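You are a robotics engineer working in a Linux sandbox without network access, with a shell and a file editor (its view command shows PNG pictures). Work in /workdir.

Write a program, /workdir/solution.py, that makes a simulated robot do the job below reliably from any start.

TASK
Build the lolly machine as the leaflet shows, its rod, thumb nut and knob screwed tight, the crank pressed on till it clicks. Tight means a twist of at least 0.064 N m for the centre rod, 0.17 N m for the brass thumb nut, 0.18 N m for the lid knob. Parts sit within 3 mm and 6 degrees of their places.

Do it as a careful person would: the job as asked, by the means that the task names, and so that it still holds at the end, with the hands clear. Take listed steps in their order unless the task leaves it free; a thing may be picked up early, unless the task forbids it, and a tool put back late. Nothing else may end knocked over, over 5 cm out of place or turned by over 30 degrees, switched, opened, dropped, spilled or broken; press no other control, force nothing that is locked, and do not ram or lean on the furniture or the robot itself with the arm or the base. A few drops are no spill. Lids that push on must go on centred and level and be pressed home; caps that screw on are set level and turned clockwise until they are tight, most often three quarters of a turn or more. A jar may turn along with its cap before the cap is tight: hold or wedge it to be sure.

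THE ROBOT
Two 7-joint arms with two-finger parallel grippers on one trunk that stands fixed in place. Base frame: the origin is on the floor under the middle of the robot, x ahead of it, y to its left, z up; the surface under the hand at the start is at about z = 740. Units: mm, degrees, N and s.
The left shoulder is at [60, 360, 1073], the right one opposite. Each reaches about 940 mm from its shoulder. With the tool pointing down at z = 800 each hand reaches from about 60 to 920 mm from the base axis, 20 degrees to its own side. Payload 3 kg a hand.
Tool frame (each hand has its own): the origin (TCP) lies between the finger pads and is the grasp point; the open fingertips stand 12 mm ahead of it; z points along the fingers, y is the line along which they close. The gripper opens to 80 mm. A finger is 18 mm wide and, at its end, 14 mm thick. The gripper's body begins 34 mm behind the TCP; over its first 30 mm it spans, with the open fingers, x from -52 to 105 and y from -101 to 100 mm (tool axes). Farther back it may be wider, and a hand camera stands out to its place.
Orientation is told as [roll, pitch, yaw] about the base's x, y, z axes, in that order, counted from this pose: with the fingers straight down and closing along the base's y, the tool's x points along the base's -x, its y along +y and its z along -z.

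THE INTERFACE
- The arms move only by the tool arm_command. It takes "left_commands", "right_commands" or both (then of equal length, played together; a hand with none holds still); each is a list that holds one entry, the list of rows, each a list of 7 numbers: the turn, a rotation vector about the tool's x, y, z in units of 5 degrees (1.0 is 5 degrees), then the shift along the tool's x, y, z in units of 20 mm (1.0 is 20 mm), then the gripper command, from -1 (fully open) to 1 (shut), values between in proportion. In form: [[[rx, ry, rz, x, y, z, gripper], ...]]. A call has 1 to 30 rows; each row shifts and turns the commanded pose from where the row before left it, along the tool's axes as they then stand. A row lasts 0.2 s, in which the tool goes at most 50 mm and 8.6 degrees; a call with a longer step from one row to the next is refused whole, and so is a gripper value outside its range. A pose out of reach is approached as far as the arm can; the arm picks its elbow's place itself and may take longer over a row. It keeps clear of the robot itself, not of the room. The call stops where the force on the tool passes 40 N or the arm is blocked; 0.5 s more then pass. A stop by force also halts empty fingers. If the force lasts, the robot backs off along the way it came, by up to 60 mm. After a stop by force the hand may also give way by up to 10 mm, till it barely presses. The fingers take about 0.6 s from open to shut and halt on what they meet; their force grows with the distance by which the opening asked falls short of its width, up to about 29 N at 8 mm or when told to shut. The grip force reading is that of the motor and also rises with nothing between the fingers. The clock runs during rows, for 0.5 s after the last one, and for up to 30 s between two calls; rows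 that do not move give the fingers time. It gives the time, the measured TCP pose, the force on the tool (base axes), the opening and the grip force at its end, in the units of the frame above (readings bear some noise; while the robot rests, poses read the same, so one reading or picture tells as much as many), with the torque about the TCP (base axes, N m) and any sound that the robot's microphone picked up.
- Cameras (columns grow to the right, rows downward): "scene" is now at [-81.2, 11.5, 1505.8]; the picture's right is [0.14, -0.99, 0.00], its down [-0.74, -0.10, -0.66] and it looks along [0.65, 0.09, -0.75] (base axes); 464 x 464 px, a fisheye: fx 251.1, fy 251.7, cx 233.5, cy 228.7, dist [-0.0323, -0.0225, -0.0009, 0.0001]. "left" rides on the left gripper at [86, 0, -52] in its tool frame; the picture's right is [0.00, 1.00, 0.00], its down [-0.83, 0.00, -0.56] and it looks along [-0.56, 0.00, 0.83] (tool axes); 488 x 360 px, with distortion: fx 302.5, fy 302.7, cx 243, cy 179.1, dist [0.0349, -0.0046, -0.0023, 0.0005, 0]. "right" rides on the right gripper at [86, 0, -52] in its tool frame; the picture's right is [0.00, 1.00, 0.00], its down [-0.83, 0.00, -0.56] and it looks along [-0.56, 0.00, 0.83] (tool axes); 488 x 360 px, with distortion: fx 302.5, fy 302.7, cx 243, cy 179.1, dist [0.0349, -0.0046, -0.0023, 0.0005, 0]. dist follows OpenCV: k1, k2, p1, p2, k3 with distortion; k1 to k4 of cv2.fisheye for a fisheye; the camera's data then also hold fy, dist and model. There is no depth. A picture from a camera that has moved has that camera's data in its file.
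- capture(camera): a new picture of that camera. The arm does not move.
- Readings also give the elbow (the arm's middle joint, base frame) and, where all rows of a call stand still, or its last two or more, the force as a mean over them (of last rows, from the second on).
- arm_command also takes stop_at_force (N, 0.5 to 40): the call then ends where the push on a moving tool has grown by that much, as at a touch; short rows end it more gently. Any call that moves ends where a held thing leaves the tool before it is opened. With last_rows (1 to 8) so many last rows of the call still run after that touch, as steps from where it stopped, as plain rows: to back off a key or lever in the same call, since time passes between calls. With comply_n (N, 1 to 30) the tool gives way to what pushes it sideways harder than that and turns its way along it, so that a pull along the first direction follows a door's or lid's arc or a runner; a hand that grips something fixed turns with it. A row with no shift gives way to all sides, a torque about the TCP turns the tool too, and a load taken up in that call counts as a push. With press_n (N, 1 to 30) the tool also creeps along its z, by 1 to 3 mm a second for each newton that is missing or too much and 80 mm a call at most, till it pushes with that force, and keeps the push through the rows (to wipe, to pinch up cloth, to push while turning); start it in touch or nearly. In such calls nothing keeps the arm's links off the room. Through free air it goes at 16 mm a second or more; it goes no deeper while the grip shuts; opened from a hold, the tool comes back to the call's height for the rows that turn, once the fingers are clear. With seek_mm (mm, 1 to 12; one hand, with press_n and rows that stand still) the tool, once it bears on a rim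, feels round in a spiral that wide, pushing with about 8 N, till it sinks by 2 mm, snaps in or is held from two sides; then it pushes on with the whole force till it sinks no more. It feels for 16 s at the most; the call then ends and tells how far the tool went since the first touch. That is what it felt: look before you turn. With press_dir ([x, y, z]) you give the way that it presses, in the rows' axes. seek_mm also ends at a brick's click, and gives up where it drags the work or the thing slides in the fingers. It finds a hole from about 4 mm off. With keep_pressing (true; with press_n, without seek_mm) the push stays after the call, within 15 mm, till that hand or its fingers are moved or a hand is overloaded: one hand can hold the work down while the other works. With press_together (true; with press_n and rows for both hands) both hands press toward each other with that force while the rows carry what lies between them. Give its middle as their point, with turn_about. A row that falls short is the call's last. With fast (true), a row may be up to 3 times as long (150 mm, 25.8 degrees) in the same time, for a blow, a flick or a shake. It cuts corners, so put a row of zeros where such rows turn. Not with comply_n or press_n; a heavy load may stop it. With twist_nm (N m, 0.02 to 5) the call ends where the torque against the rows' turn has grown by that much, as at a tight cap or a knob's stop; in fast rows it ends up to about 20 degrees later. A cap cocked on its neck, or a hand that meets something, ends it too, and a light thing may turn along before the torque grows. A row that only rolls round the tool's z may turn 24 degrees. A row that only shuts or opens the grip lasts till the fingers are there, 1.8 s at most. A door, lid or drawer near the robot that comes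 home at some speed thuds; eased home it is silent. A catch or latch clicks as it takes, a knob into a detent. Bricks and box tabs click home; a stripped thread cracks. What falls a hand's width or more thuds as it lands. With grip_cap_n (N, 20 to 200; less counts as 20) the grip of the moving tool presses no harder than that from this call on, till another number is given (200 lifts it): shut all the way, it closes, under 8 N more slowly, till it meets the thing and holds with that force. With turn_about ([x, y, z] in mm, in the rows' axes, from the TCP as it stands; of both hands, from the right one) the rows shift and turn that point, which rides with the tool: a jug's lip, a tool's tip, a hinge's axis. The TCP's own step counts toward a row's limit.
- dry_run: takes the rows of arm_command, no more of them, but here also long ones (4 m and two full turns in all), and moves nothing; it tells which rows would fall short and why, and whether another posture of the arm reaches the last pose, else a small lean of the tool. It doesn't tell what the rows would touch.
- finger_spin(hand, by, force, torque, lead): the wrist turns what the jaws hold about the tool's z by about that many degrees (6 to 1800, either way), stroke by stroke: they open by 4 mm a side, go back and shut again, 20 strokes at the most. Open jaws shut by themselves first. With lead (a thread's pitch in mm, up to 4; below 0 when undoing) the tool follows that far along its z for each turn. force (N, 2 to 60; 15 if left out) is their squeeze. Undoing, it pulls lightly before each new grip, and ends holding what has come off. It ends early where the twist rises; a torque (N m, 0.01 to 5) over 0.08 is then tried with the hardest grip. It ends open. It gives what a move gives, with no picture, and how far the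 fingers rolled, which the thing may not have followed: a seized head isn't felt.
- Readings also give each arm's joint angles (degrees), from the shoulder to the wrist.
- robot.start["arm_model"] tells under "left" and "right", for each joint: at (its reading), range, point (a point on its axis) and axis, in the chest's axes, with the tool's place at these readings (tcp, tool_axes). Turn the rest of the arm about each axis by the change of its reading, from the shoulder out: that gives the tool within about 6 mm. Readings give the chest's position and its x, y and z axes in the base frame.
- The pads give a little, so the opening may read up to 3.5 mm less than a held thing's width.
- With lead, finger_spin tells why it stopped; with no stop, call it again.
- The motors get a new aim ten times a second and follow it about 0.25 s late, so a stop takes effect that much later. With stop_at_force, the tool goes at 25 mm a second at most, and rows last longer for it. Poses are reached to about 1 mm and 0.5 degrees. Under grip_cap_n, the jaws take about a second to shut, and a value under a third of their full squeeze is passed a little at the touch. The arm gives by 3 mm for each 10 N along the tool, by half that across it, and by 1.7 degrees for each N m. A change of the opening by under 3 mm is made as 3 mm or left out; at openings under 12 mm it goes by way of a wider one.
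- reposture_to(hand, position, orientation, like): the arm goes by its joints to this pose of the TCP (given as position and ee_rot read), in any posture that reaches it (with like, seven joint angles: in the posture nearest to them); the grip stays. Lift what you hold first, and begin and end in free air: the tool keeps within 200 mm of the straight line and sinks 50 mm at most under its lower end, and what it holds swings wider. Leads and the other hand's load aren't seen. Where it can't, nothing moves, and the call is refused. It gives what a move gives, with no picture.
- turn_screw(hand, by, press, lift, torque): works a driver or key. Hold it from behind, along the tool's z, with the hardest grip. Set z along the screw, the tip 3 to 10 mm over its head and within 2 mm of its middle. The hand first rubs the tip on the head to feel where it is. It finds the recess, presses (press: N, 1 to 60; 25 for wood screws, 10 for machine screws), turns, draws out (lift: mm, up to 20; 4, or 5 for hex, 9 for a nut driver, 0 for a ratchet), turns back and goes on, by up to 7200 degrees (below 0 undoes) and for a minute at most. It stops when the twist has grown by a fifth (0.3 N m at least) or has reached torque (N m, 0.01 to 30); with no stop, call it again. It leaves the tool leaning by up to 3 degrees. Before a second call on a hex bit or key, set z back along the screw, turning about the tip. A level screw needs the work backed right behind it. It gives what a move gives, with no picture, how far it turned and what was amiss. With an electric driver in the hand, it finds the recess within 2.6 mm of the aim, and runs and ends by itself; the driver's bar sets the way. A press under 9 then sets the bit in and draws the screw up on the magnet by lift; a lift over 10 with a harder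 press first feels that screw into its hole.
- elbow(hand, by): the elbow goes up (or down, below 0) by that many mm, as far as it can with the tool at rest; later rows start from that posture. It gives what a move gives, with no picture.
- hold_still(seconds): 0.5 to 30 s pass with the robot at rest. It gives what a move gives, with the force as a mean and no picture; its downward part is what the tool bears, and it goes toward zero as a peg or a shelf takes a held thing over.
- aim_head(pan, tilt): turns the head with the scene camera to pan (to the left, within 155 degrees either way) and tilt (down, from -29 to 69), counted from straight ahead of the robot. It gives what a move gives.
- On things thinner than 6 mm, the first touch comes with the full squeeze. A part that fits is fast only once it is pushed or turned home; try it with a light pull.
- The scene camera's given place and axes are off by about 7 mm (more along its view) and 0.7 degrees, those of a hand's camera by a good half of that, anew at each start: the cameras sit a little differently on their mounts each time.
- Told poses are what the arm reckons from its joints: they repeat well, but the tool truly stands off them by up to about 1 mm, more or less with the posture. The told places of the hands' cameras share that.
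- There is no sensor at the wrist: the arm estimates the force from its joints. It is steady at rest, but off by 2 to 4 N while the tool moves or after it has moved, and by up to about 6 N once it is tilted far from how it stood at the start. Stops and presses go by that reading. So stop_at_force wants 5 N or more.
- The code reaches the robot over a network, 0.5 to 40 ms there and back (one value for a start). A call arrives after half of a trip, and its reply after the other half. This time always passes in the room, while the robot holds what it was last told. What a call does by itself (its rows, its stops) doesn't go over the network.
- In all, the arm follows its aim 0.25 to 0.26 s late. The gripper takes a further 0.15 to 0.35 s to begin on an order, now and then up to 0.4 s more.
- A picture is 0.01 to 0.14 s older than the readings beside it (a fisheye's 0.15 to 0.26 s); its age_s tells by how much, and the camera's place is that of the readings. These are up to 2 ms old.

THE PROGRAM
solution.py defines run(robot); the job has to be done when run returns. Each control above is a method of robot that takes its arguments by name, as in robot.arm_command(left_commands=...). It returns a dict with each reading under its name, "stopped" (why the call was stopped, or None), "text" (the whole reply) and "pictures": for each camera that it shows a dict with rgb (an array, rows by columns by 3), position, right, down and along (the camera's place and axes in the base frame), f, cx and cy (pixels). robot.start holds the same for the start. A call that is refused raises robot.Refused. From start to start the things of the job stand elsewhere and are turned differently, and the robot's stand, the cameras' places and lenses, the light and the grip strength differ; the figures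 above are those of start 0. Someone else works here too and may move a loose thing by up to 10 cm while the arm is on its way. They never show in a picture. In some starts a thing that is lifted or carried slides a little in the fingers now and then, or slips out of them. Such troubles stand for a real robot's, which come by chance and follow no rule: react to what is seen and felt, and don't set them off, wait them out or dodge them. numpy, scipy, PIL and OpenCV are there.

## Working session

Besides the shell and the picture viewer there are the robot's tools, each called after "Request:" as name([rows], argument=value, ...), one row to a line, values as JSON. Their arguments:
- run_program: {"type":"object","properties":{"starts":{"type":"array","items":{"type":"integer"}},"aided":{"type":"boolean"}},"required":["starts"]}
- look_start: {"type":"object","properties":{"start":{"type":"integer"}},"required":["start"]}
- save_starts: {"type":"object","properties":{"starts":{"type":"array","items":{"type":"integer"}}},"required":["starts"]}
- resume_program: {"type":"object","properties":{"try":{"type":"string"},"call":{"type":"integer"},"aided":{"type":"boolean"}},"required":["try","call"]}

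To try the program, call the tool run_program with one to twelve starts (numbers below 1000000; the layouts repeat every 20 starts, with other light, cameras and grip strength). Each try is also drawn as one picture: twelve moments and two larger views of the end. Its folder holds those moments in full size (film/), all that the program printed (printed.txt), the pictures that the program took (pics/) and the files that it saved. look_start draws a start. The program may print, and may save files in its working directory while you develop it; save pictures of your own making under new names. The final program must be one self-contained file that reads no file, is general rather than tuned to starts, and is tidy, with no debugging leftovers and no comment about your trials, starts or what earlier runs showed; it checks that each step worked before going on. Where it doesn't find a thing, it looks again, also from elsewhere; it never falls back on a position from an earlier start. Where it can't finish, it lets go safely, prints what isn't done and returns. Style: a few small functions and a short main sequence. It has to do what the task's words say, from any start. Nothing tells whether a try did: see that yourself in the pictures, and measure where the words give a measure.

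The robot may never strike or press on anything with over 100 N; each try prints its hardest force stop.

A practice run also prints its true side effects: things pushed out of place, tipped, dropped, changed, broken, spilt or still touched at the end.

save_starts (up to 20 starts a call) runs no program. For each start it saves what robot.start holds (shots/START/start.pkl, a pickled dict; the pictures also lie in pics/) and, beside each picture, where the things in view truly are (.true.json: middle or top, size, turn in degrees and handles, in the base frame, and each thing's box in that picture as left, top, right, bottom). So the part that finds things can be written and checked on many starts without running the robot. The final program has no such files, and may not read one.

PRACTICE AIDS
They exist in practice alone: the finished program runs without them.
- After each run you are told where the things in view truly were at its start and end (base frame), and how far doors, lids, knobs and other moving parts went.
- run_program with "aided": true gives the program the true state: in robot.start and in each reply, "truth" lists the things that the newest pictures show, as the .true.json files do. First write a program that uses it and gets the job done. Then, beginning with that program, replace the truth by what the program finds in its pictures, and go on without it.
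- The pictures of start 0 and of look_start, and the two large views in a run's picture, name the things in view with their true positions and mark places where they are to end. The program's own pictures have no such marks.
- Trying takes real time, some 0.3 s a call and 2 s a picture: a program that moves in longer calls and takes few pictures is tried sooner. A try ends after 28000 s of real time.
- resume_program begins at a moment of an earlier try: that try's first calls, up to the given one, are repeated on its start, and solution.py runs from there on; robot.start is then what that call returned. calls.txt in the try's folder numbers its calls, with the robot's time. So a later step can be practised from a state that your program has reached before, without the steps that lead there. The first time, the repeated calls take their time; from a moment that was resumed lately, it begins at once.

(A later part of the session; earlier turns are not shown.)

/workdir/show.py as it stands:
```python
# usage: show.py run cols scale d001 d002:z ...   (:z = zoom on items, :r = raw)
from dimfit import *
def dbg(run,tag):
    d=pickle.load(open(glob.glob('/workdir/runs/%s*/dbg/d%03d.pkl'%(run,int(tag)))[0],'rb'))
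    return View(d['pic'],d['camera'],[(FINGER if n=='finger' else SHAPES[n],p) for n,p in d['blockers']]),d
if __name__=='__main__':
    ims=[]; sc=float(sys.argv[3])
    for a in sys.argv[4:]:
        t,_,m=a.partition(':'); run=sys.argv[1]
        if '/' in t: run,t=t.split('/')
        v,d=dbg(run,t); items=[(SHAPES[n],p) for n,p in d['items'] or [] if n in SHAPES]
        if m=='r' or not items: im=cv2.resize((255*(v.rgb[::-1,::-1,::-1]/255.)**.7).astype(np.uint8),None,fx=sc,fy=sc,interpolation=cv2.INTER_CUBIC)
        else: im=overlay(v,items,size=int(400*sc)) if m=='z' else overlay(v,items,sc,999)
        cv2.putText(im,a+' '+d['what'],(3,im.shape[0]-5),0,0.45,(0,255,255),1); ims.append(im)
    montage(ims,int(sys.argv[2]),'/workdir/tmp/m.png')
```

Request:
run_program(starts=[287,288,289,290,292,293,294,295,296,297,298,302], aided=true)

```text
start 287: the program ran to its end; ended at 2179 s after 1497 calls; force stops 0; side effects: lolly globe on the floor; picture: runs/056_start287/film.png
truly, at the start (base frame, mm): lolly machine body middle [506.0, -50.0, 798.0], turned -102.0 degrees; catch dish middle [302.0, 265.0, 749.0], turned -53.0 degrees; chute plate middle [343.0, 47.0, 752.0], turned 37.0 degrees; coin mechanism middle [399.0, 230.0, 771.0], turned -99.0 degrees; feed bowl middle [321.0, -50.0, 757.0], turned -129.0 degrees; portion rotor middle [550.0, -234.0, 750.0], turned -1.0 degrees; rotor guard middle [503.0, 179.0, 749.0], turned -91.0 degrees; globe seat middle [396.0, -206.0, 748.0], turned 26.0 degrees; clear globe middle [586.0, -435.0, 790.0], turned -48.0 degrees; globe top plate middle [427.0, -308.0, 749.0], turned 153.0 degrees; domed lid middle [278.0, -168.0, 756.0], turned -7.0 degrees; crank handle middle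 [574.0, 108.0, 748.0], turned 89.0 degrees; centre rod middle [394.0, 145.0, 838.0], turned -99.0 degrees; lid knob middle [431.0, -384.0, 751.0], turned 80.0 degrees; timber parts holder middle [409.0, 239.0, 757.0], turned -99.0 degrees; lolly machine leaflet middle [845.0, 113.0, 873.0], turned -97.0 degrees
truly, at the end (base frame, mm): lid knob middle [431.0, -384.0, 751.0], turned 80.0 degrees; lolly machine leaflet middle [845.0, 113.0, 873.0], turned -97.0 degrees

start 288: the program ran to its end; ended at 2023 s after 1063 calls; force stops 0; side effects: none; picture: runs/056_start288/film.png
truly, at the start (base frame, mm): lolly machine body middle [519.0, 20.0, 798.0], turned 60.0 degrees; catch dish middle [681.0, 11.0, 749.0], turned 19.0 degrees; chute plate middle [524.0, 426.0, 752.0], turned 125.0 degrees; coin mechanism middle [492.0, 238.0, 771.0], turned -91.0 degrees; feed bowl middle [611.0, 382.0, 757.0], turned -34.0 degrees; portion rotor middle [706.0, 338.0, 750.0], turned -85.0 degrees; rotor guard middle [699.0, 176.0, 749.0], turned 142.0 degrees; globe seat middle [815.0, -227.0, 748.0], turned -173.0 degrees; clear globe middle [604.0, -370.0, 790.0], turned 108.0 degrees; globe top plate middle [615.0, -158.0, 749.0], turned 131.0 degrees; domed lid middle [788.0, -121.0, 756.0], turned 48.0 degrees; crank handle middle [729.0, 96.0, 748.0], turned -49.0 degrees; centre rod middle [498.0, 153.0, 838.0], turned -91.0 degrees; brass thumb nut middle [602.0, 147.0, 747.0], turned -65.0 degrees; timber parts holder middle [501.0, 248.0, 757.0], turned -91.0 degrees
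truly, at the end (base frame, mm): lolly machine body middle [542.0, -17.0, 798.0], turned -45.0 degrees; catch dish middle [501.0, -59.0, 757.0], turned -78.0 degrees; coin mechanism middle [517.0, -42.0, 817.0], turned -45.0 degrees; feed bowl middle [561.0, 3.0, 861.0], turned 85.0 degrees; portion rotor middle [562.0, 3.0, 859.0], turned 48.0 degrees; rotor guard middle [561.0, 3.0, 877.0], turned -70.0 degrees; globe seat middle [562.0, 3.0, 881.0], turned -101.0 degrees; clear globe middle [562.0, 3.0, 932.0], turned 47.0 degrees; domed lid middle [562.0, 3.0, 996.0], turned 79.0 degrees; crank handle middle [507.0, -53.0, 811.0], turned -45.0 degrees; centre rod middle [561.0, 3.0, 937.0], turned -105.0 degrees; lid knob middle [561.0, 3.0, 1023.0], turned 42.0 degrees

start 289: the program ran to its end; ended at 1994 s after 1232 calls; force stops 0; side effects: none; picture: runs/056_start289/film.png
truly, at the start (base frame, mm): lolly machine body middle [572.0, -66.0, 798.0], turned -170.0 degrees; catch dish middle [338.0, 343.0, 749.0], turned -113.0 degrees; chute plate middle [465.0, 126.0, 752.0], turned 94.0 degrees; coin mechanism middle [406.0, 293.0, 771.0], turned -92.0 degrees; feed bowl middle [671.0, 369.0, 757.0], turned 134.0 degrees; portion rotor middle [662.0, 223.0, 750.0], turned -48.0 degrees; rotor guard middle [543.0, 403.0, 749.0], turned -176.0 degrees; globe seat middle [667.0, -277.0, 748.0], turned 48.0 degrees; clear globe middle [490.0, -426.0, 790.0], turned 123.0 degrees; globe top plate middle [564.0, -229.0, 749.0], turned -70.0 degrees; domed lid middle [646.0, 101.0, 756.0], turned 3.0 degrees; centre rod middle [412.0, 208.0, 838.0], turned -92.0 degrees; lid knob middle [573.0, 129.0, 751.0], turned 11.0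 degrees; timber parts holder middle [415.0, 302.0, 757.0], turned -92.0 degrees; lolly machine leaflet middle [910.0, 248.0, 873.0], turned -84.0 degrees
truly, at the end (base frame, mm): lolly machine body middle [575.0, -71.0, 798.0], turned -173.0 degrees; catch dish middle [568.0, -12.0, 757.0], turned -13.0 degrees; chute plate middle [570.0, -37.0, 780.0], turned -173.0 degrees; coin mechanism middle [570.0, -35.0, 817.0], turned -173.0 degrees; feed bowl middle [578.0, -98.0, 861.0], turned 153.0 degrees; portion rotor middle [578.0, -98.0, 859.0], turned 56.0 degrees; rotor guard middle [578.0, -98.0, 877.0], turned 71.0 degrees; globe seat middle [578.0, -97.0, 881.0], turned -153.0 degrees; clear globe middle [578.0, -97.0, 932.0], turned -135.0 degrees; globe top plate middle [579.0, -98.0, 984.0], turned -152.0 degrees; crank handle middle [568.0, -21.0, 811.0], turned -173.0 degrees; centre rod middle [578.0, -98.0, 937.0], turned 111.0 degrees; brass thumb nut middle [578.0, -98.0, 1000.0], turned 28.0 degrees

start 290: the program ran to its end; ended at 506 s after 372 calls; force stops 7, the hardest at 106 N; side effects: lolly coin is still touched; lolly rod is still touched; picture: runs/056_start290/film.png
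truly, at the start (base frame, mm): lolly machine body middle [811.0, 85.0, 798.0], turned 84.0 degrees; catch dish middle [444.0, 173.0, 749.0], turned -175.0 degrees; chute plate middle [638.0, 326.0, 752.0], turned -82.0 degrees; coin mechanism middle [409.0, 381.0, 771.0], turned -103.0 degrees; feed bowl middle [556.0, 163.0, 757.0], turned -90.0 degrees; portion rotor middle [448.0, 19.0, 750.0], turned 118.0 degrees; rotor guard middle [626.0, 54.0, 749.0], turned -148.0 degrees; globe seat middle [834.0, -76.0, 748.0], turned 23.0 degrees; clear globe middle [684.0, -270.0, 790.0], turned 107.0 degrees; globe top plate middle [411.0, -76.0, 749.0], turned 95.0 degrees; domed lid middle [672.0, -103.0, 756.0], turned 150.0 degrees; crank handle middle [655.0, 393.0, 748.0], turned -62.0 degrees; centre rod middle [398.0, 296.0, 838.0], turned -103.0 degrees; timber parts holder middle [420.0, 389.0, 757.0], turned -103.0 degrees; lolly machine leaflet middle [882.0, 468.0, 873.0], turned -89.0 degrees
truly, at the end (base frame, mm): coin mechanism middle [411.0, 377.0, 848.0], turned -103.0 degrees; crank handle middle [655.0, 393.0, 748.0], turned -62.0 degrees; timber parts holder middle [418.0, 379.0, 757.0], turned -103.0 degrees

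start 292: the program ran to its end; ended at 1755 s after 1073 calls; force stops 0; side effects: none; picture: runs/056_start292/film.png
truly, at the start (base frame, mm): lolly machine body middle [583.0, 88.0, 798.0], turned -96.0 degrees; catch dish middle [573.0, 252.0, 749.0], turned 5.0 degrees; chute plate middle [436.0, 75.0, 752.0], turned -126.0 degrees; coin mechanism middle [373.0, 276.0, 771.0], turned -90.0 degrees; feed bowl middle [655.0, 264.0, 757.0], turned -23.0 degrees; portion rotor middle [658.0, -47.0, 750.0], turned 62.0 degrees; rotor guard middle [618.0, 397.0, 749.0], turned -72.0 degrees; globe seat middle [597.0, -344.0, 748.0], turned -151.0 degrees; clear globe middle [499.0, -153.0, 790.0], turned 166.0 degrees; globe top plate middle [812.0, -188.0, 749.0], turned -63.0 degrees; domed lid middle [785.0, -33.0, 756.0], turned 110.0 degrees; crank handle middle [658.0, 187.0, 748.0], turned -3.0 degrees; centre rod middle [380.0, 191.0, 838.0], turned -90.0 degrees; lid knob middle [478.0, -19.0, 751.0], turned 59.0 degrees; timber parts holder middle [381.0, 286.0, 757.0], turned -90.0 degrees
truly, at the end (base frame, mm): lolly machine body middle [601.0, 95.0, 798.0], turned -149.0 degrees; catch dish middle [570.0, 146.0, 757.0], turned -24.0 degrees; chute plate middle [583.0, 125.0, 780.0], turned -149.0 degrees; coin mechanism middle [582.0, 126.0, 817.0], turned -149.0 degrees; feed bowl middle [616.0, 72.0, 861.0], turned 141.0 degrees; portion rotor middle [615.0, 72.0, 859.0], turned -117.0 degrees; rotor guard middle [615.0, 72.0, 877.0], turned 79.0 degrees; globe seat middle [616.0, 73.0, 881.0], turned 67.0 degrees; clear globe middle [616.0, 72.0, 932.0], turned 93.0 degrees; domed lid middle [615.0, 72.0, 996.0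], turned 81.0 degrees; crank handle middle [574.0, 138.0, 811.0], turned -149.0 degrees; centre rod middle [615.0, 72.0, 937.0], turned 18.0 degrees; lid knob middle [615.0, 72.0, 1023.0], turned 10.0 degrees

start 293: the program ran to its end; ended at 1674 s after 1001 calls; force stops 0; side effects: none; picture: runs/056_start293/film.png
truly, at the start (base frame, mm): lolly machine body middle [547.0, 132.0, 798.0], turned -2.0 degrees; catch dish middle [423.0, -106.0, 749.0], turned 97.0 degrees; chute plate middle [386.0, 418.0, 752.0], turned 96.0 degrees; coin mechanism middle [402.0, 232.0, 771.0], turned -80.0 degrees; feed bowl middle [557.0, 410.0, 757.0], turned 148.0 degrees; portion rotor middle [691.0, 154.0, 750.0], turned -88.0 degrees; rotor guard middle [663.0, 434.0, 749.0], turned 179.0 degrees; globe seat middle [382.0, 36.0, 748.0], turned -148.0 degrees; clear globe middle [670.0, -297.0, 790.0], turned -75.0 degrees; globe top plate middle [571.0, -127.0, 749.0], turned -151.0 degrees; domed lid middle [712.0, 4.0, 756.0], turned -106.0 degrees; crank handle middle [655.0, 291.0, 748.0], turned -13.0 degrees; centre rod middle [425.0, 150.0, 838.0], turned -80.0 degrees; brass thumb nut middle [576.0, -47.0, 747.0], turned 74.0 degrees; lid knob middle [675.0, -107.0, 751.0], turned 176.0 degrees; timber parts holder middle [409.0, 243.0, 757.0], turned -80.0 degrees
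truly, at the end (base frame, mm): lolly machine body middle [549.0, 169.0, 798.0], turned 164.0 degrees; catch dish middle [566.0, 227.0, 757.0], turned 118.0 degrees; chute plate middle [559.0, 202.0, 780.0], turned 164.0 degrees; coin mechanism middle [559.0, 204.0, 817.0], turned 164.0 degrees; feed bowl middle [542.0, 143.0, 861.0], turned 55.0 degrees; portion rotor middle [542.0, 144.0, 859.0], turned 153.0 degrees; rotor guard middle [542.0, 143.0, 877.0], turned 103.0 degrees; globe seat middle [543.0, 143.0, 881.0], turned -42.0 degrees; clear globe middle [543.0, 143.0, 932.0], turned -47.0 degrees; domed lid middle [543.0, 144.0, 996.0], turned -166.0 degrees; crank handle middle [563.0, 218.0, 811.0], turned 164.0 degrees; centre rod middle [542.0, 143.0, 937.0], turned 119.0 degrees; lid knob middle [542.0, 143.0, 1023.0], turned 13.0 degrees

start 294: the program ran to its end; ended at 2132 s after 1194 calls; force stops 0; side effects: none; picture: runs/056_start294/film.png
truly, at the start (base frame, mm): lolly machine body middle [515.0, -107.0, 798.0], turned 117.0 degrees; catch dish middle [577.0, 175.0, 749.0], turned 173.0 degrees; chute plate middle [568.0, 95.0, 752.0], turned -52.0 degrees; coin mechanism middle [393.0, 186.0, 771.0], turned -101.0 degrees; feed bowl middle [682.0, 269.0, 757.0], turned 153.0 degrees; portion rotor middle [700.0, 3.0, 750.0], turned -26.0 degrees; rotor guard middle [510.0, 309.0, 749.0], turned -130.0 degrees; globe seat middle [357.0, -434.0, 748.0], turned 49.0 degrees; clear globe middle [658.0, -480.0, 790.0], turned -166.0 degrees; globe top plate middle [477.0, -397.0, 749.0], turned 128.0 degrees; domed lid middle [626.0, -298.0, 756.0], turned 77.0 degrees; centre rod middle [385.0, 101.0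, 838.0], turned -101.0 degrees; brass thumb nut middle [681.0, -66.0, 747.0], turned -37.0 degrees; lid knob middle [367.0, -69.0, 751.0], turned -105.0 degrees; timber parts holder middle [403.0, 194.0, 757.0], turned -101.0 degrees; lolly machine leaflet middle [907.0, 124.0, 873.0], turned -88.0 degrees
truly, at the end (base frame, mm): lolly machine body middle [546.0, -76.0, 798.0], turned -45.0 degrees; catch dish middle [504.0, -118.0, 757.0], turned 114.0 degrees; coin mechanism middle [521.0, -102.0, 817.0], turned -45.0 degrees; feed bowl middle [564.0, -58.0, 861.0], turned 106.0 degrees; portion rotor middle [565.0, -57.0, 859.0], turned 110.0 degrees; rotor guard middle [564.0, -58.0, 877.0], turned 97.0 degrees; globe seat middle [564.0, -58.0, 881.0], turned 172.0 degrees; clear globe middle [564.0, -58.0, 932.0], turned -76.0 degrees; domed lid middle [565.0, -58.0, 996.0], turned 92.0 degrees; crank handle middle [510.0, -112.0, 811.0], turned -45.0 degrees; centre rod middle [565.0, -57.0, 937.0], turned -121.0 degrees; lid knob middle [565.0, -57.0, 1023.0], turned 42.0 degrees

start 295: the program ran to its end; ended at 1701 s after 1034 calls; force stops 0; side effects: none; picture: runs/056_start295/film.png
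truly, at the start (base frame, mm): lolly machine body middle [511.0, -135.0, 798.0], turned -86.0 degrees; catch dish middle [674.0, -48.0, 749.0], turned 155.0 degrees; chute plate middle [614.0, 80.0, 752.0], turned 12.0 degrees; coin mechanism middle [420.0, 197.0, 771.0], turned -104.0 degrees; feed bowl middle [705.0, 187.0, 757.0], turned 54.0 degrees; portion rotor middle [754.0, -158.0, 750.0], turned 61.0 degrees; rotor guard middle [553.0, 187.0, 749.0], turned -123.0 degrees; globe seat middle [384.0, 20.0, 748.0], turned -30.0 degrees; clear globe middle [498.0, -477.0, 790.0], turned 99.0 degrees; globe top plate middle [327.0, -444.0, 749.0], turned 149.0 degrees; domed lid middle [544.0, -349.0, 756.0], turned -30.0 degrees; crank handle middle [585.0, 19.0, 748.0], turned 50.0 degrees; centre rod middle [407.0, 113.0, 838.0], turned -104.0 degrees; lid knob middle [543.0, -255.0, 751.0], turned 34.0 degrees; timber parts holder middle [431.0, 205.0, 757.0], turned -104.0 degrees; lolly machine leaflet middle [905.0, 133.0, 873.0], turned -105.0 degrees
truly, at the end (base frame, mm): lolly machine body middle [516.0, -133.0, 798.0], turned -87.0 degrees; catch dish middle [457.0, -137.0, 757.0], turned -76.0 degrees; coin mechanism middle [480.0, -134.0, 817.0], turned -87.0 degrees; feed bowl middle [543.0, -132.0, 861.0], turned -2.0 degrees; portion rotor middle [542.0, -131.0, 859.0], turned -116.0 degrees; rotor guard middle [542.0, -131.0, 877.0], turned 60.0 degrees; globe seat middle [542.0, -131.0, 881.0], turned -56.0 degrees; clear globe middle [543.0, -130.0, 932.0], turned 55.0 degrees; globe top plate middle [543.0, -131.0, 984.0], turned 128.0 degrees; domed lid middle [542.0, -131.0, 996.0], turned 4.0 degrees; crank handle middle [465.0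, -135.0, 811.0], turned -87.0 degrees; centre rod middle [543.0, -131.0, 937.0], turned -116.0 degrees; brass thumb nut middle [543.0, -131.0, 1000.0], turned 120.0 degrees

start 296: the program ran to its end; ended at 1514 s after 889 calls; force stops 0; side effects: none; picture: runs/056_start296/film.png
truly, at the start (base frame, mm): lolly machine body middle [636.0, -106.0, 798.0], turned 93.0 degrees; catch dish middle [565.0, 58.0, 749.0], turned 53.0 degrees; chute plate middle [626.0, 202.0, 752.0], turned 162.0 degrees; coin mechanism middle [407.0, 157.0, 771.0], turned -77.0 degrees; feed bowl middle [508.0, 394.0, 757.0], turned 85.0 degrees; portion rotor middle [286.0, -28.0, 750.0], turned -33.0 degrees; rotor guard middle [608.0, 332.0, 749.0], turned 95.0 degrees; globe seat middle [383.0, -222.0, 748.0], turned -23.0 degrees; clear globe middle [742.0, -308.0, 790.0], turned -105.0 degrees; globe top plate middle [427.0, -350.0, 749.0], turned -139.0 degrees; domed lid middle [548.0, -250.0, 756.0], turned 158.0 degrees; centre rod middle [435.0, 76.0, 838.0], turned -77.0 degrees; brass thumb nut middle [483.0, -148.0, 747.0], turned 10.0 degrees; lid knob middle [453.0, -80.0, 751.0], turned -151.0 degrees; lolly machine leaflet middle [843.0, 173.0, 873.0], turned -92.0 degrees; timber parts holder middle [413.0, 169.0, 757.0], turned -77.0 degrees
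truly, at the end (base frame, mm): feed bowl middle [653.0, -91.0, 861.0], turned -161.0 degrees; portion rotor middle [653.0, -91.0, 859.0], turned 27.0 degrees; rotor guard middle [653.0, -91.0, 877.0], turned 35.0 degrees; globe seat middle [653.0, -91.0, 881.0], turned 2.0 degrees; clear globe middle [652.0, -92.0, 932.0], turned -32.0 degrees; globe top plate middle [653.0, -91.0, 984.0], turned -112.0 degrees; centre rod middle [653.0, -91.0, 937.0], turned 140.0 degrees

start 297: the program ran to its end; ended at 1626 s after 882 calls; force stops 0; side effects: none; picture: runs/056_start297/film.png
truly, at the start (base frame, mm): lolly machine body middle [668.0, 20.0, 798.0], turned -161.0 degrees; catch dish middle [404.0, 51.0, 749.0], turned -12.0 degrees; chute plate middle [569.0, 368.0, 752.0], turned -74.0 degrees; coin mechanism middle [452.0, 303.0, 771.0], turned -93.0 degrees; feed bowl middle [581.0, 459.0, 757.0], turned 92.0 degrees; portion rotor middle [539.0, 212.0, 750.0], turned 95.0 degrees; rotor guard middle [740.0, 202.0, 749.0], turned 87.0 degrees; globe seat middle [796.0, -163.0, 748.0], turned 165.0 degrees; clear globe middle [660.0, -364.0, 790.0], turned -95.0 degrees; globe top plate middle [354.0, -171.0, 749.0], turned 33.0 degrees; domed lid middle [457.0, -227.0, 756.0], turned 24.0 degrees; centre rod middle [455.0, 218.0, 838.0], turned -93.0 degrees; timber parts holder middle [461.0, 313.0, 757.0], turned -93.0 degrees; lolly machine leaflet middle [935.0, 325.0, 873.0], turned -89.0 degrees
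truly, at the end (base frame, mm): lolly machine body middle [673.0, 20.0, 798.0], turned -162.0 degrees; catch dish middle [654.0, 76.0, 757.0], turned 65.0 degrees; chute plate middle [662.0, 52.0, 780.0], turned -162.0 degrees; coin mechanism middle [661.0, 54.0, 817.0], turned -162.0 degrees; feed bowl middle [681.0, -6.0, 861.0], turned -131.0 degrees; portion rotor middle [681.0, -6.0, 859.0], turned -69.0 degrees; rotor guard middle [681.0, -6.0, 877.0], turned -178.0 degrees; globe seat middle [681.0, -6.0, 881.0], turned 66.0 degrees; clear globe middle [681.0, -6.0, 932.0], turned -35.0 degrees; globe top plate middle [681.0, -6.0, 984.0], turned -97.0 degrees; crank handle middle [657.0, 68.0, 811.0], turned -162.0 degrees; centre rod middle [681.0, -6.0, 937.0], turned -112.0 degrees; brass thumb nut middle [681.0, -6.0, 1000.0], turned -102.0 degrees; lid knob middle [681.0, -6.0, 1023.0], turned 18.0 degrees

start 298: the program ran to its end; ended at 2077 s after 1079 calls; force stops 0; side effects: none; picture: runs/056_start298/film.png
truly, at the start (base frame, mm): lolly machine body middle [589.0, 87.0, 798.0], turned -90.0 degrees; catch dish middle [696.0, 479.0, 749.0], turned -59.0 degrees; chute plate middle [425.0, 155.0, 752.0], turned 14.0 degrees; coin mechanism middle [424.0, 360.0, 771.0], turned -91.0 degrees; feed bowl middle [552.0, 456.0, 757.0], turned 73.0 degrees; portion rotor middle [654.0, 203.0, 750.0], turned -149.0 degrees; rotor guard middle [687.0, 338.0, 749.0], turned -64.0 degrees; globe seat middle [572.0, -47.0, 748.0], turned 118.0 degrees; clear globe middle [709.0, -289.0, 790.0], turned 32.0 degrees; globe top plate middle [427.0, -244.0, 749.0], turned -66.0 degrees; domed lid middle [416.0, -91.0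, 756.0], turned -83.0 degrees; crank handle middle [578.0, 253.0, 748.0], turned -145.0 degrees; centre rod middle [431.0, 274.0, 838.0], turned -91.0 degrees; lid knob middle [555.0, -130.0, 751.0], turned -109.0 degrees; timber parts holder middle [433.0, 369.0, 757.0], turned -91.0 degrees
truly, at the end (base frame, mm): lolly machine body middle [593.0, 85.0, 798.0], turned -94.0 degrees; catch dish middle [534.0, 89.0, 757.0], turned 88.0 degrees; coin mechanism middle [557.0, 88.0, 817.0], turned -94.0 degrees; feed bowl middle [620.0, 83.0, 861.0], turned -114.0 degrees; portion rotor middle [620.0, 84.0, 859.0], turned 42.0 degrees; rotor guard middle [620.0, 83.0, 877.0], turned 51.0 degrees; globe seat middle [620.0, 82.0, 881.0], turned 126.0 degrees; clear globe middle [619.0, 82.0, 932.0], turned 74.0 degrees; domed lid middle [620.0, 82.0, 996.0], turned -179.0 degrees; crank handle middle [542.0, 89.0, 811.0], turned -94.0 degrees; centre rod middle [620.0, 83.0, 937.0], turned -109.0 degrees; lid knob middle [620.0, 83.0, 1023.0], turned -119.0 degrees; timber parts holder middle [432.0, 369.0, 757.0], turned -91.0 degrees

start 302: the program ran to its end; ended at 2249 s after 1603 calls; force stops 0; side effects: none; picture: runs/056_start302/film.png
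truly, at the start (base frame, mm): lolly machine body middle [647.0, -18.0, 798.0], turned -94.0 degrees; catch dish middle [795.0, -144.0, 749.0], turned -37.0 degrees; chute plate middle [447.0, -14.0, 752.0], turned -41.0 degrees; coin mechanism middle [496.0, 169.0, 771.0], turned -89.0 degrees; feed bowl middle [712.0, 156.0, 757.0], turned -131.0 degrees; portion rotor middle [670.0, 299.0, 750.0], turned -35.0 degrees; rotor guard middle [425.0, 176.0, 749.0], turned 3.0 degrees; globe seat middle [589.0, -395.0, 748.0], turned 45.0 degrees; clear globe middle [785.0, -305.0, 790.0], turned -35.0 degrees; globe top plate middle [721.0, -442.0, 749.0], turned 49.0 degrees; domed lid middle [668.0, -139.0, 756.0], turned 87.0 degrees; crank handle middle [602.0, 343.0, 748.0], turned 103.0 degrees; centre rod middle [506.0, 84.0, 838.0], turned -89.0 degrees; lid knob middle [569.0, -162.0, 751.0], turned -50.0 degrees; timber parts holder middle [505.0, 179.0, 757.0], turned -89.0 degrees
truly, at the end (base frame, mm): lolly machine body middle [679.0, -27.0, 798.0], turned -104.0 degrees; catch dish middle [621.0, -12.0, 757.0], turned -171.0 degrees; rotor guard middle [425.0, 176.0, 749.0], turned 3.0 degrees; globe seat middle [589.0, -395.0, 748.0], turned 45.0 degrees; clear globe middle [785.0, -305.0, 790.0], turned -35.0 degrees; globe top plate middle [721.0, -442.0, 749.0], turned 49.0 degrees; centre rod middle [508.0, 182.0, 775.0], turned 3.0 degrees; timber parts holder middle [505.0, 179.0, 757.0], turned -89.0 degrees
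```

```bash
cd /workdir; grep -n "SAVED chute" runs/056_start290/log.txt; sed -n '/SAVED chute/,$p' runs/056_start290/log.txt | cut -c1-330 | head -60
```

```text
79:[242 359s] SAVED chute
[242 359s] SAVED chute
[242 359s] plan coin  left 10.0 27.99 0
[247 366s] measure coin d036 [-0.8  -0.13  0.01 -0.   -0.   -0.02] 0.59 0.59
[251 370s] measure coin d037 [ 0.3  -0.08  0.01  0.    0.    0.08] 0.63 0.59
[253 373s] INJECT coin 4.1 10.32
[256 376s] gripped coin  4.4 5 [-0.9 -0.7  0.6]
[258 376s] load coin d038 [ 0.23  0.2   0.01 -0.28 -0.05  0.07] 0.63 0.65 4.4 
[263 384s] load coin d039 [ -5.15   0.25  -1.89   0.86 -14.8    0.14] 0.3 0.6 4.4 
[263 384s] machine  d040 [-0.25  0.23 -0.06] 0.6
[269 389s] load coin d041 [-0.    0.12 -0.06 -0.32  0.02  0.18] 0.49 0.54 4.4 
[269 389s] machine  d042 [-0.02  0.35 -0.11] 0.56
[282 401s]    > arm_command stopped in row 2 (left hand): TOUCH
[282 401s] slotted coin  [-3.78  0.41 28.56] [-0.9 -1.5  0. ]
[285 402s] load coin d043 [ 0.   -0.15  0.43  0.13 -0.17 -0.11] 0.44 0.55 4.4 
[285 402s] machine  d044 [ 1.97 -0.17  0.82] 0.48
[289 409s] machine  d045 [ 0.58 -0.72  0.33] 0.81
[289 409s] load coin d046 [  1.95  -0.45   1.03   0.96 -13.33  -0.71] 0.35 0.45 4.4 
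[289 409s] load coin d047 [  1.95  -0.45   1.03   0.96 -13.33  -0.71] 0.35 0.45 4.4 
[302 421s]    > arm_command stopped in row 2 (left hand): TOUCH
[302 421s] slotted coin  [-3.94  0.99 28.76] [-0.7 -0.4  0.8]
[305 423s] load coin d048 [ 0.   -0.09 -0.03  0.52 -0.17  0.03] 0.35 0.39 4.4 
[305 423s] machine  d049 [-0.39 -0.15 -0.  ] 0.56
[309 426s] machine  d050 [ 1.8  -0.66  0.22] 0.71
[309 426s] load coin d051 [ -1.43  -0.29  -1.48   0.16 -13.5   -0.42] 0.28 0.54 4.4 
[309 426s] load coin d052 [ -1.43  -0.29  -1.48   0.16 -13.5   -0.42] 0.28 0.54 4.4 
[320 436s]    > arm_command stopped in row 2 (left hand): TOUCH
[320 436s] slotted coin  [ 2.83  0.98 28.23] [-1.9 -1.5  0.1]
[323 438s] load coin d053 [ 0.67  0.15 -0.03 -0.55 -1.12  1.33] 0.37 0.6 4.4 
[323 438s] machine  d054 [-0.09 -0.22 -0.28] 0.56
[327 440s] machine  d055 [ 1.26 -0.35  0.12] 0.69
[327 440s] load coin d056 [-0.88 -0.18  0.14 -1.92 -1.56 -1.27] 0.38 0.55 4.4 
[327 440s] load coin d057 [-0.88 -0.18  0.14 -1.92 -1.56 -1.27] 0.38 0.55 4.4 
[340 452s]    > arm_command stopped in row 2 (left hand): TOUCH
[340 452s] slotted coin  [-4.26  0.7  28.38] [-0.9 -1.8  0.3]
[341 453s] TROUBLE the coin does not enter its slot  [0. 0. 0.]
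[342 453s] NOW coin [681.0, 209.0, 851.0] 165.0 90 @ 342
[346 466s]    > arm_command stopped in row 6 (left hand): the force on the tool passed its limit at 40 N (the readings are from after the stop); the commanded pose is now the measured one
[346 466s] held up   [-27.69  -2.55  29.01  -0.14   0.13  -0.05] [114.8  42.4 -88.2 165.9  -4.4  20.7 -73.1]
[346 466s] TROUBLE the left hand was held up: stopped in row 6 (left hand): the force on the tool passed its limit at 40 N (the readings are from after the stop); the commanded pose is now the measured one  [0. 0. 0.]
[349 472s]    > arm_command stopped in row 6 (left hand): the force on the tool passed its limit at 92 N (the readings are from after the stop); the commanded pose is now the measured one
[349 472s] held up   [-28.73  -3.57  28.88   0.37  -0.31   0.41] [115.1  44.9 -86.5 166.1   1.4  20.2 -76.5]
[349 472s] TROUBLE the left hand was held up: stopped in row 6 (left hand): the force on the tool passed its limit at 92 N (the readings are from after the stop); the commanded pose is now the measured one  [0. 0. 0.]
[352 477s]    > arm_command stopped in row 6 (left hand): the force on the tool passed its limit at 76 N (the readings are from after the stop); the commanded pose is now the measured one
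[352 477s] held up   [-29.05  -2.46  28.52   0.06  -0.47  -0.09] [115.3  46.9 -84.9 166.    7.3  20.8 -81. ]
[352 477s] TROUBLE the left hand was held up: stopped in row 6 (left hand): the force on the tool passed its limit at 76 N (the readings are from after the stop); the commanded pose is now the measured one  [0. 0. 0.]
[355 483s]    > arm_command stopped in row 6 (left hand): the force on the tool passed its limit at 106 N (the readings are from after the stop); the commanded pose is now the measured one
[355 483s] held up   [-27.78  -4.14  28.8    0.32   0.12   0.09] [115.2  47.9 -83.7 165.8  12.2  20.6 -84.5]
[355 483s] TROUBLE the left hand was held up: stopped in row 6 (left hand): the force on the tool passed its limit at 106 N (the readings are from after the stop); the commanded pose is now the measured one  [0. 0. 0.]
[358 489s]    > arm_command stopped in row 6 (left hand): the force on the tool passed its limit at 106 N (the readings are from after the stop); the commanded pose is now the measured one
[358 489s] held up   [-29.08  -3.92  28.23   0.1   -0.31   0.49] [115.4  50.1 -82.3 165.5  17.2  21.4 -87.4]
[358 489s] TROUBLE the left hand was held up: stopped in row 6 (left hand): the force on the tool passed its limit at 106 N (the readings are from after the stop); the commanded pose is now the measured one  [0. 0. 0.]
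[361 495s]    > arm_command stopped in row 6 (left hand): the force on the tool passed its limit at 42 N (the readings are from after the stop); the commanded pose is now the measured one
[361 495s] held up   [-28.2   -3.01  28.63  -0.24  -0.17  -0.07] [115.6  51.8 -81.2 165.   22.2  22.6 -91.5]
[361 495s] TROUBLE the left hand was held up: stopped in row 6 (left hand): the force on the tool passed its limit at 42 N (the readings are from after the stop); the commanded pose is now the measured one  [0. 0. 0.]
[364 501s]    > arm_command stopped in row 6 (left hand): the force on the tool passed its limit at 95 N (the readings are from after the stop); the commanded pose is now the measured one
[364 501s] held up   [-28.48  -3.76  28.55   0.48   0.01   0.23] [115.9  53.5 -80.  165.1  27.4  22.3 -94.9]
[364 501s] TROUBLE the left hand was held up: stopped in row 6 (left hand): the force on the tool passed its limit at 95 N (the readings are from after the stop); the commanded pose is now the measured one  [0. 0. 0.]
[365 501s] FAILED the coin could not be fitted
[366 502s] SAVED trouble
[368 503s] snap  d058
```

```bash
cd /workdir && ./ev 056 "DROP" 120
```

```text
== 056_start287
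83 TROUBLE the body slipped out of the fingers [532.1 -54.53 761.14]
84 NOW body [508, -59, 798] -97 0
514 TROUBLE the rotor is not where it was
515 NOW rotor [492, -224, 750] -3 0
705 DROP globe
708 NOW globe [612, -408, 789] -47 77
728 not ready globe -99 [-0.3 0.92 0.24] globe right 34.57 66.38 [0. 0. 1.]
747 TROUBLE the globe slipped out of the fingers [ 626.8 -291.87 804.12]
748 NOW globe [521, -318, 789] -2 77
772 not ready globe -99 [0.4 0.89 0.23] globe left 42.02 63.75 [0. 0. 1.]
833 TROUBLE the globe slipped out of the fingers [598.32 13.56 950.6 ]
834 NOW globe [546, 123, 790] 154 89
920 not ready globe -99 [-0.22 0.27 0.94] globe right -9.58 59.22 [-0.05 0.89 0.45]
923 TROUBLE something is in the way of the globe
924 NOW globe [111, 1558, 49] 3 77
1060 TROUBLE the globe is nowhere to be seen
1490 FAILED dev limit
== 056_start288
82 TROUBLE the body slipped out of the fingers [528.62 16.79 764.02]
83 NOW body [534, -5, 798] 27 0
304 > arm_command the right forearm leant on something, up to 45 N | stopped in row 1 (right hand): the arm was blocked 
304 TROUBLE the right hand was held up: stopped in row 1 (right hand): the arm was blocked (forearm on something outside
494 TROUBLE the rod does not get tight
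495 NOW rod [561, 2, 937] -98 0
719 DROP globe
722 NOW globe [613, -356, 789] 138 77
746 not ready globe -99 [-0.23 0.94 0.24] globe right 39.95 57.56 [0. 0. 1.]
942 > arm_command right hand out of reach, approached as far as the arm can: row 3 (row 3: the arm is stretched; short b
943 > arm_command right hand out of reach, approached as far as the arm can: row 1 (row 1: the arm is stretched; short b
1062 DONE
== 056_start289
460 TROUBLE the bowl slipped out of the fingers [672.37 193.84 813.83]
461 NOW bowl [642, 239, 767] 32 22
483 not ready bowl -99 [0.02 0.37 0.93] bowl left 10.42 49.1 [0. 0. 1.]
568 TROUBLE the rotor is not where it was
569 NOW rotor [651, 277, 750] -41 0
612 TROUBLE the rotor slipped out of the fingers [649.06 265.77 780.49]
613 NOW rotor [648, 278, 750] -43 0
814 DROP globe
817 NOW globe [367, -402, 789] 67 103
843 not ready globe -99 [0.26 0.93 0.26] globe right 50.53 57.5 [0.26 0.93 0.26]
886 not ready globe -99 [-0.03 0.97 0.22] globe left 32.26 64.46 [0. 0. 1.]
1231 DONE
== 056_start290
88 TROUBLE the body slipped out of the fingers [776.42 87.46 777.18]
89 NOW body [815, 89, 798] 89 0
341 TROUBLE the coin does not enter its slot
342 NOW coin [681, 209, 851] 165 90
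346 > arm_command stopped in row 6 (left hand): the force on the tool passed its limit at 40 N (the readings are from af
346 TROUBLE the left hand was held up: stopped in row 6 (left hand): the force on the tool passed its limit at 40 N (the
349 > arm_command stopped in row 6 (left hand): the force on the tool passed its limit at 92 N (the readings are from af
349 TROUBLE the left hand was held up: stopped in row 6 (left hand): the force on the tool passed its limit at 92 N (the
352 > arm_command stopped in row 6 (left hand): the force on the tool passed its limit at 76 N (the readings are from af
352 TROUBLE the left hand was held up: stopped in row 6 (left hand): the force on the tool passed its limit at 76 N (the
355 > arm_command stopped in row 6 (left hand): the force on the tool passed its limit at 106 N (the readings are from a
355 TROUBLE the left hand was held up: stopped in row 6 (left hand): the force on the tool passed its limit at 106 N (th
361 > arm_command stopped in row 6 (left hand): the force on the tool passed its limit at 42 N (the readings are from af
361 TROUBLE the left hand was held up: stopped in row 6 (left hand): the force on the tool passed its limit at 42 N (the
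364 > arm_command stopped in row 6 (left hand): the force on the tool passed its limit at 95 N (the readings are from af
364 TROUBLE the left hand was held up: stopped in row 6 (left hand): the force on the tool passed its limit at 95 N (the
365 FAILED the coin could not be fitted
== 056_start292
221 not ready crank -99 [0. 0.24 0.97] crank left 11.35 36.38 [0. 0.24 0.97]
718 DROP globe
721 NOW globe [572, -106, 790] 77 180
1072 DONE
== 056_start293
625 DROP globe
628 NOW globe [671, -259, 789] -40 77
656 not ready globe -99 [0.27 0.93 0.23] globe right 55.02 67.4 [0. 0. 1.]
1000 DONE
== 056_start294
263 TROUBLE the crank is not where it was
264 NOW crank [411, -89, 748] 7 104
291 not ready crank -26.55 [0. 0.24 0.97] crank left -9.86 47.57 [0. 0.24 0.97]
485 TROUBLE the rod does not get tight
486 NOW rod [563, -56, 937] -120 0
745 DROP globe
748 NOW globe [671, -433, 790] 179 62
768 not ready globe -99 [0. 0.88 0.47] globe right 61.6 67.1 [0. 0. 1.]
911 not ready nut -256 [0. 0. 1.] nut right 19.41 44.96 [0. 0. 1.]
1193 DONE
== 056_start295
161 TROUBLE the dish does not go in
162 NOW dish [454, -137, 784] -75 2
714 DROP globe
717 NOW globe [524, -488, 790] 88 62
737 not ready globe -99 [0. 0.88 0.47] globe right 30.16 58.22 [0. 0. 1.]
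1033 DONE
== 056_start296
599 DROP globe
602 NOW globe [742, -226, 795] 104 168
888 DONE
== 056_start297
407 TROUBLE the rod does not get tight
408 NOW rod [681, -5, 937] -112 0
881 DONE
== 056_start298
214 not ready crank -11.25 [0. 0.24 0.97] crank left 27.43 36.08 [0. 0.24 0.97]
219 TROUBLE the crank is not where it was
220 NOW crank [589, 329, 748] -136 104
242 not ready crank -13.12 [-0.01 0.2 0.98] crank left 17.84 37.84 [0. 0.24 0.97]
478 TROUBLE the rod does not get tight
479 NOW rod [619, 84, 937] -109 0
1078 DONE
== 056_start302
72 TROUBLE the body is not where it was
73 NOW body [724, -17, 798] -94 0
607 TROUBLE the rod does not go in
608 NOW rod [701, -31, 964] 133 1
774 not ready rod -99 [ 0. 1. -0.] rod left -6.02 44.75 [0. 0. 1.]
784 TROUBLE something is in the way of the rod
785 NOW rod [508, 179, 776] 3 94
912 not ready rod -99 [-0.06 0.99 0.1 ] rod left -3.33 28.5 [-0.06 0.99 0.1 ]
925 NOW rod [508, 178, 776] 3 94
1047 not ready rod -99 [ 0. 1. -0.] rod left -6.05 44.75 [0. 0. 1.]
1179 not ready rod -99 [-0.17 0.98 0.06] rod right -0.15 58.18 [0. 0. 1.]
1188 TROUBLE the rod is not where it was
1317 not ready rod -99 [0.05 1. 0.08] rod left -4.02 46.22 [0. 0. 1.]
1452 not ready rod -99 [ 0. 1. -0.] rod left -6.03 46 [0. 0. 1.]
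1586 not ready rod -99 [ 0. 1. -0.] rod left -6.94 18.01 [ 0. 1. -0.]
1596 FAILED the rod could not be fitted
```

```bash
cd /workdir && python3 show.py 056_start290 4 0.8 38:z 39:z 41:z 43:z 47:z 48:z 52:z 58:r; cat lr; ./lr 056_start288 285 306 170 30; grep -h "INJECT rod" -A14 runs/056*/log.txt | grep -e INJECT -e "load rod" | awk '/INJECT/{printf "\n%s %s: ",$5,$6;k=0;next}{k++; if(k==2||k==3){s=$0; sub(/.*d[0-9][0-9][0-9] /,"",s); sub(/\].*/,"]",s); gsub(/  */," ",s); printf "%s ",s}}'
```

```text
#!/bin/bash
# lr run from to [width] [maxlines]: log lines of a call range
awk -v a=$2 -v b=$3 '{n=substr($1,2)+0; if ($1 ~ /^\[[0-9]+$/) c=n; if (c>=a && c<=b) print}' $(ls -d /workdir/runs/$1* | tail -1)/log.txt | grep -v -e SAVED -e ' found ' -e ' drift ' -e ' machine ' | awk '!/ (closer|slot) / || !seen[$1]++' | cut -c1-${4:-150} | uniq | head -${5:-60}
[291 350s] measure crank d045 [ 0.67 -0.37  0.09  0.    0.46  1.84] 0.48 0.49
[295 354s] measure crank d046 [ 0.02 -0.02 -0.01  0.   -0.04 -0.17] 0.53 0.52
[300 359s] INJECT crank 3.14 -11.89
[301 360s]    > arm_command the right forearm leant on something, up to 12 N
[302 360s]    > arm_command the right forearm leant on something, up to 25 N
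[303 361s]    > arm_command the right forearm leant on something, up to 34 N
[304 362s]    > arm_command the right forearm leant on something, up to 45 N | stopped in row 1 (right hand): the arm was blocked (forearm on something outside); the comm
[304 362s] held up   [3.49 0.12 1.92 0.25 0.31 0.11] [ 19.6  65.3  17.5  74.5 -27.1  17.4   6.5]
[304 362s] TROUBLE the right hand was held up: stopped in row 1 (right hand): the arm was blocked (forearm on something outside); the commanded pose is now the measured o
[306 365s]    > arm_command the right forearm leant on something, up to 6 N

17.58 1.6: [ 0. -0.48 -0.74 0. -0.38 0.01] [ 0.46 -0.05 -15.84 0.08 -0.96 -0. ] 
19.83 -6.49: [-0. 0.05 0.01 -0.21 0.18 0. ] [ -3.01 -0.09 -19.35 0.21 6.12 0.01] 
13.15 -6.13: [-0. 0.23 0.39 -0.65 0.11 -0. ] [-2.75 -0.26 -9.75 0.57 5.69 0.1 ] 
14.91 -3.4: [-0.46 0.07 0.16 0.19 3.58 -0.23] [ -0.65 -0.04 -14.67 -0.03 0.05 -0.22] 
13.4 -1.45: [-0.01 0.18 0.11 0.23 0.39 -0.01] [ -0.25 -0.12 -12.48 0.08 1.3 0.27] 
23.15 -2.32: [-0.01 -0.24 -0.49 0.76 0.54 -0.02] [ -1.27 0.78 -22.94 -0.15 2.37 -0. ] 
14.42 1.3: [ 0. 0.2 -0.22 -0.19 -0.29 -0.01] [ 0.2 -0.08 -13.68 0.01 -0.78 0.02] 
15.1 -0.15: [ 0. -0.52 -0.28 0.39 -0.06 0. ] [ -0.83 0.05 -14.18 -0.02 0.79 0.07] 
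25.54 4.38: [-10.4 -0.14 -2.4 0.22 -9.16 0.24] [ 11.7 0.08 -22.98 0.05 4.19 0.33] 
19.67 1.53: [ 0.01 -0.59 -0.8 -0.13 -0.52 0.01] [ 0.43 -0.26 -17.32 0.19 -1.32 -0.01] 
13.9 -3.56: [-0.01 0.09 -1.09 -0.27 0.37 -0.01] [-0.07 0.25 1.61 0.09 3.31 -0.06] 
```

View /workdir/tmp/m.png

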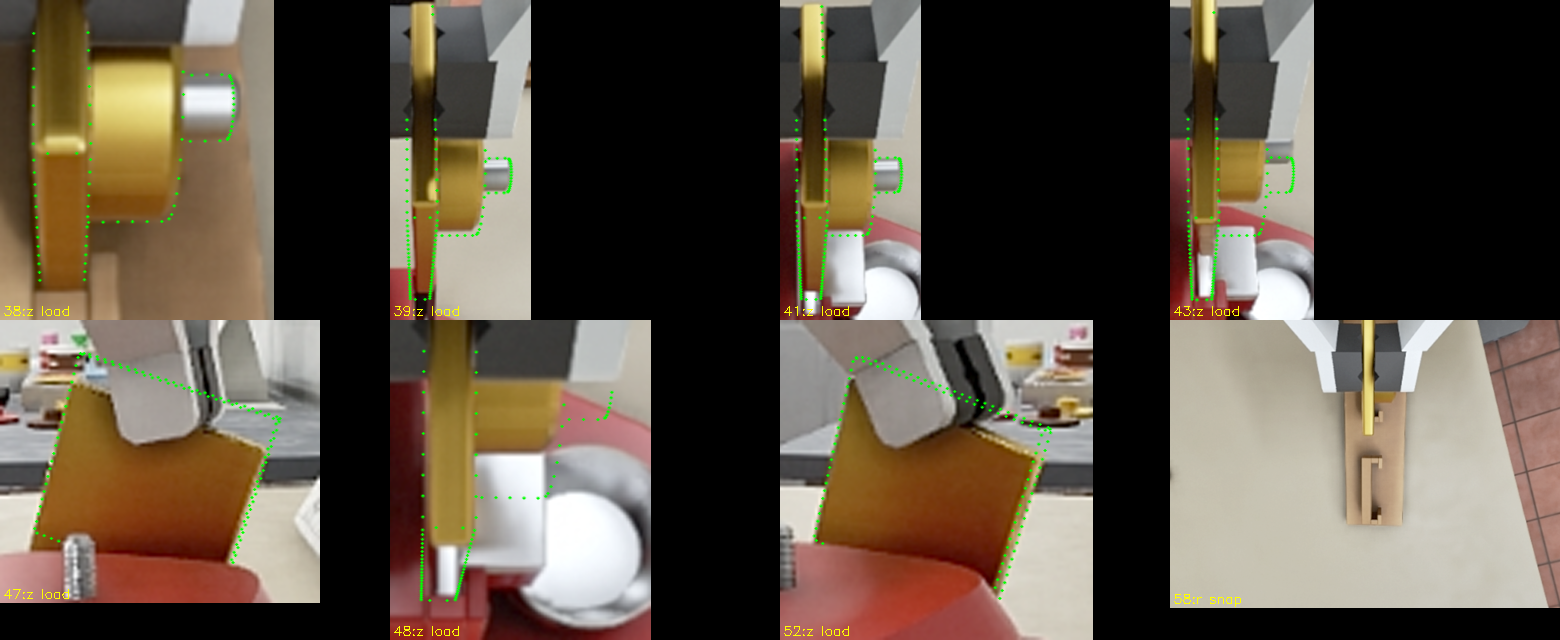

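```bash
cd /workdir && ./lr 056_start287 815 930 150 32; echo; sed -n '/INJECT rod/,/TROUBLE the rod/p' runs/056_start302/log.txt | grep -v -e machine -e TOUCH | uniq | cut -c1-120 | head -24; ./lr 056_start302 606 625 170
```

```text
[821 1227s] measure globe d135 [ 0.51 -0.19  0.01  0.    0.    0.  ] 0.31 0.31
[825 1231s] measure globe d136 [-0.11  0.06  0.04  0.    0.    0.  ] 0.33 0.31
[829 1236s] gripped globe  59.2 60 [-0.9 -1.   2.5]
[831 1237s] load globe d137 [-0.11  0.23  0.01  0.13  0.1  -0.05] 0.37 0.5 59.2 
[833 1243s]    > arm_command heard: thud | stopped in row 20 (left hand): the held thing left the tool; the commanded pose is now the measured one
[833 1243s] TROUBLE the globe slipped out of the fingers  [598.32  13.56 950.6 ]
[834 1243s] NOW globe [546.0, 123.0, 790.0] 154.0 89 @ 834
[836 1248s]    > arm_command heard: thud, thud
[842 1254s] search globe d139 0
[846 1258s] search globe d140 0
[850 1263s] search globe d141 0
[854 1272s] search globe d142 0.41
[860 1285s] search globe d143 0
[866 1295s] search globe d144 0
[870 1300s] search globe d145 0
[874 1305s] search globe d146 0
[878 1309s] search globe d147 0
[882 1313s] search globe d148 0
[888 1320s] search globe d149 0
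[892 1324s] search globe d150 0
[896 1329s] search globe d151 0
[900 1335s] search globe d152 0.72
[916 1361s] closer globe d153 0.31 -0.06 [-0.22  0.27  0.94] [548.14 -66.18 809.12]
[920 1394s] not ready globe  -99 [-0.22  0.27  0.94] globe right -9.58 59.22 [-0.05  0.89  0.45]
[923 1400s]    > arm_command stopped in row 6 (right hand): TOUCH
[923 1400s] TROUBLE something is in the way of the globe  [0. 0. 0.]
[924 1400s] NOW globe [111.0, 1558.0, 49.0] 3.0 77 @ 923

[348 446s] INJECT rod 13.9 -3.56
[350 448s] gripped rod  7.5 7.5 [-2.2 -0.7 -2.7]
[352 448s] load rod d055 [ 0.    0.69 -0.01 -0.34 -0.1   0.07] 0.6 0.6 7.5 
[356 457s] fed rod  [-0.07  0.1  19.9 ] [ 0.4 -1.6 -2.6] 0
[359 458s] load rod d056 [-0.01  0.09 -1.09 -0.27  0.37 -0.01] 0.4 0.51 7.5 
[363 464s] load rod d059 [-0.07  0.25  1.61  0.09  3.31 -0.06] 0.67 0.66 7.5 
[363 464s] load rod d060 [-0.07  0.25  1.61  0.09  3.31 -0.06] 0.67 0.66 7.5 
[371 472s] fed rod  [-0.37 -0.61 14.92] [-1.3 -1.  -0.1] 0
[374 473s] load rod d061 [-0.   -0.12  0.72 -0.24  0.48 -0.  ] 0.42 0.51 7.5 
[378 476s] load rod d064 [-0.54  0.17 -0.84  0.08  2.38 -0.09] 0.64 0.65 7.5 
[378 476s] load rod d065 [-0.54  0.17 -0.84  0.08  2.38 -0.09] 0.64 0.65 7.5 
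[387 484s] fed rod  [ 0.8   0.63 14.87] [-0.9 -1.  -0.8] 0
[393 489s] fed rod  [-0.91 -0.5  14.77] [-0.4 -0.9 -1. ] 1
[399 494s] fed rod  [ 1.02  0.58 14.67] [ 0.2 -0.7 -1.4] 2
[404 499s] fed rod  [-1.04  0.71 14.57] [-0.3 -0.4 -2. ] 3
[410 504s] fed rod  [-0.01 -0.77 14.67] [-0.4 -2.8 -0.5] 4
[413 507s] fed rod  [ 0.75  1.   14.87] [-2.  -1.3 -2. ] 5
[416 509s] load rod d066 [-0.   -0.07  0.34 -0.09  0.29 -0.  ] 0.42 0.5 7.5 
[420 511s] load rod d069 [-0.49  0.   -0.02  0.21  2.75 -0.14] 0.63 0.64 7.5 
[420 511s] load rod d070 [-0.49  0.   -0.02  0.21  2.75 -0.14] 0.63 0.64 7.5 
[429 519s] fed rod  [-1.33 -0.42 14.97] [ 1.2 -2.9 -1.1] 6
[435 524s] fed rod  [ 0.9  -1.17 14.87] [-2.  -1.1 -1.5] 7
[441 530s] fed rod  [ 0.12  1.85 14.86] [-1.8 -0.6 -1.8] 8
[447 535s] fed rod  [-0.65 -0.61 15.17] [ 0.9 -1.8 -2.8] 9
[606 670s]    > arm_command stopped in row 6 (right hand): TOUCH
[607 672s] TROUBLE the rod does not go in  [0. 0. 0.]
[608 672s] NOW rod [701.0, -31.0, 964.0] 133.0 1 @ 608
[614 683s] load rod d091 [ 0.01  0.01 -0.07  0.06 -0.24  0.01] 0.7 0.71 7.1 
[618 690s] load rod d093 [ 1.47 -0.12 -3.15  0.05 -0.78  0.15] 0.47 0.53 7.1 
[618 690s] load rod d094 [ 1.47 -0.12 -3.15  0.05 -0.78  0.15] 0.47 0.53 7.1 
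[620 693s]    > arm_command stopped in row 5 (right hand): TOUCH
[620 693s] set down rod  [-0.76 -0.23 29.22 -0.01  0.23  0.25] [-0.5  0.3 -1. ]
```

```bash
cd /workdir && python3 show.py 056_start302 4 0.65 55 59 60 65 056_start287/152 056_start287/153 056_start287/154 056_start287/155
```

```text
(no output)
```

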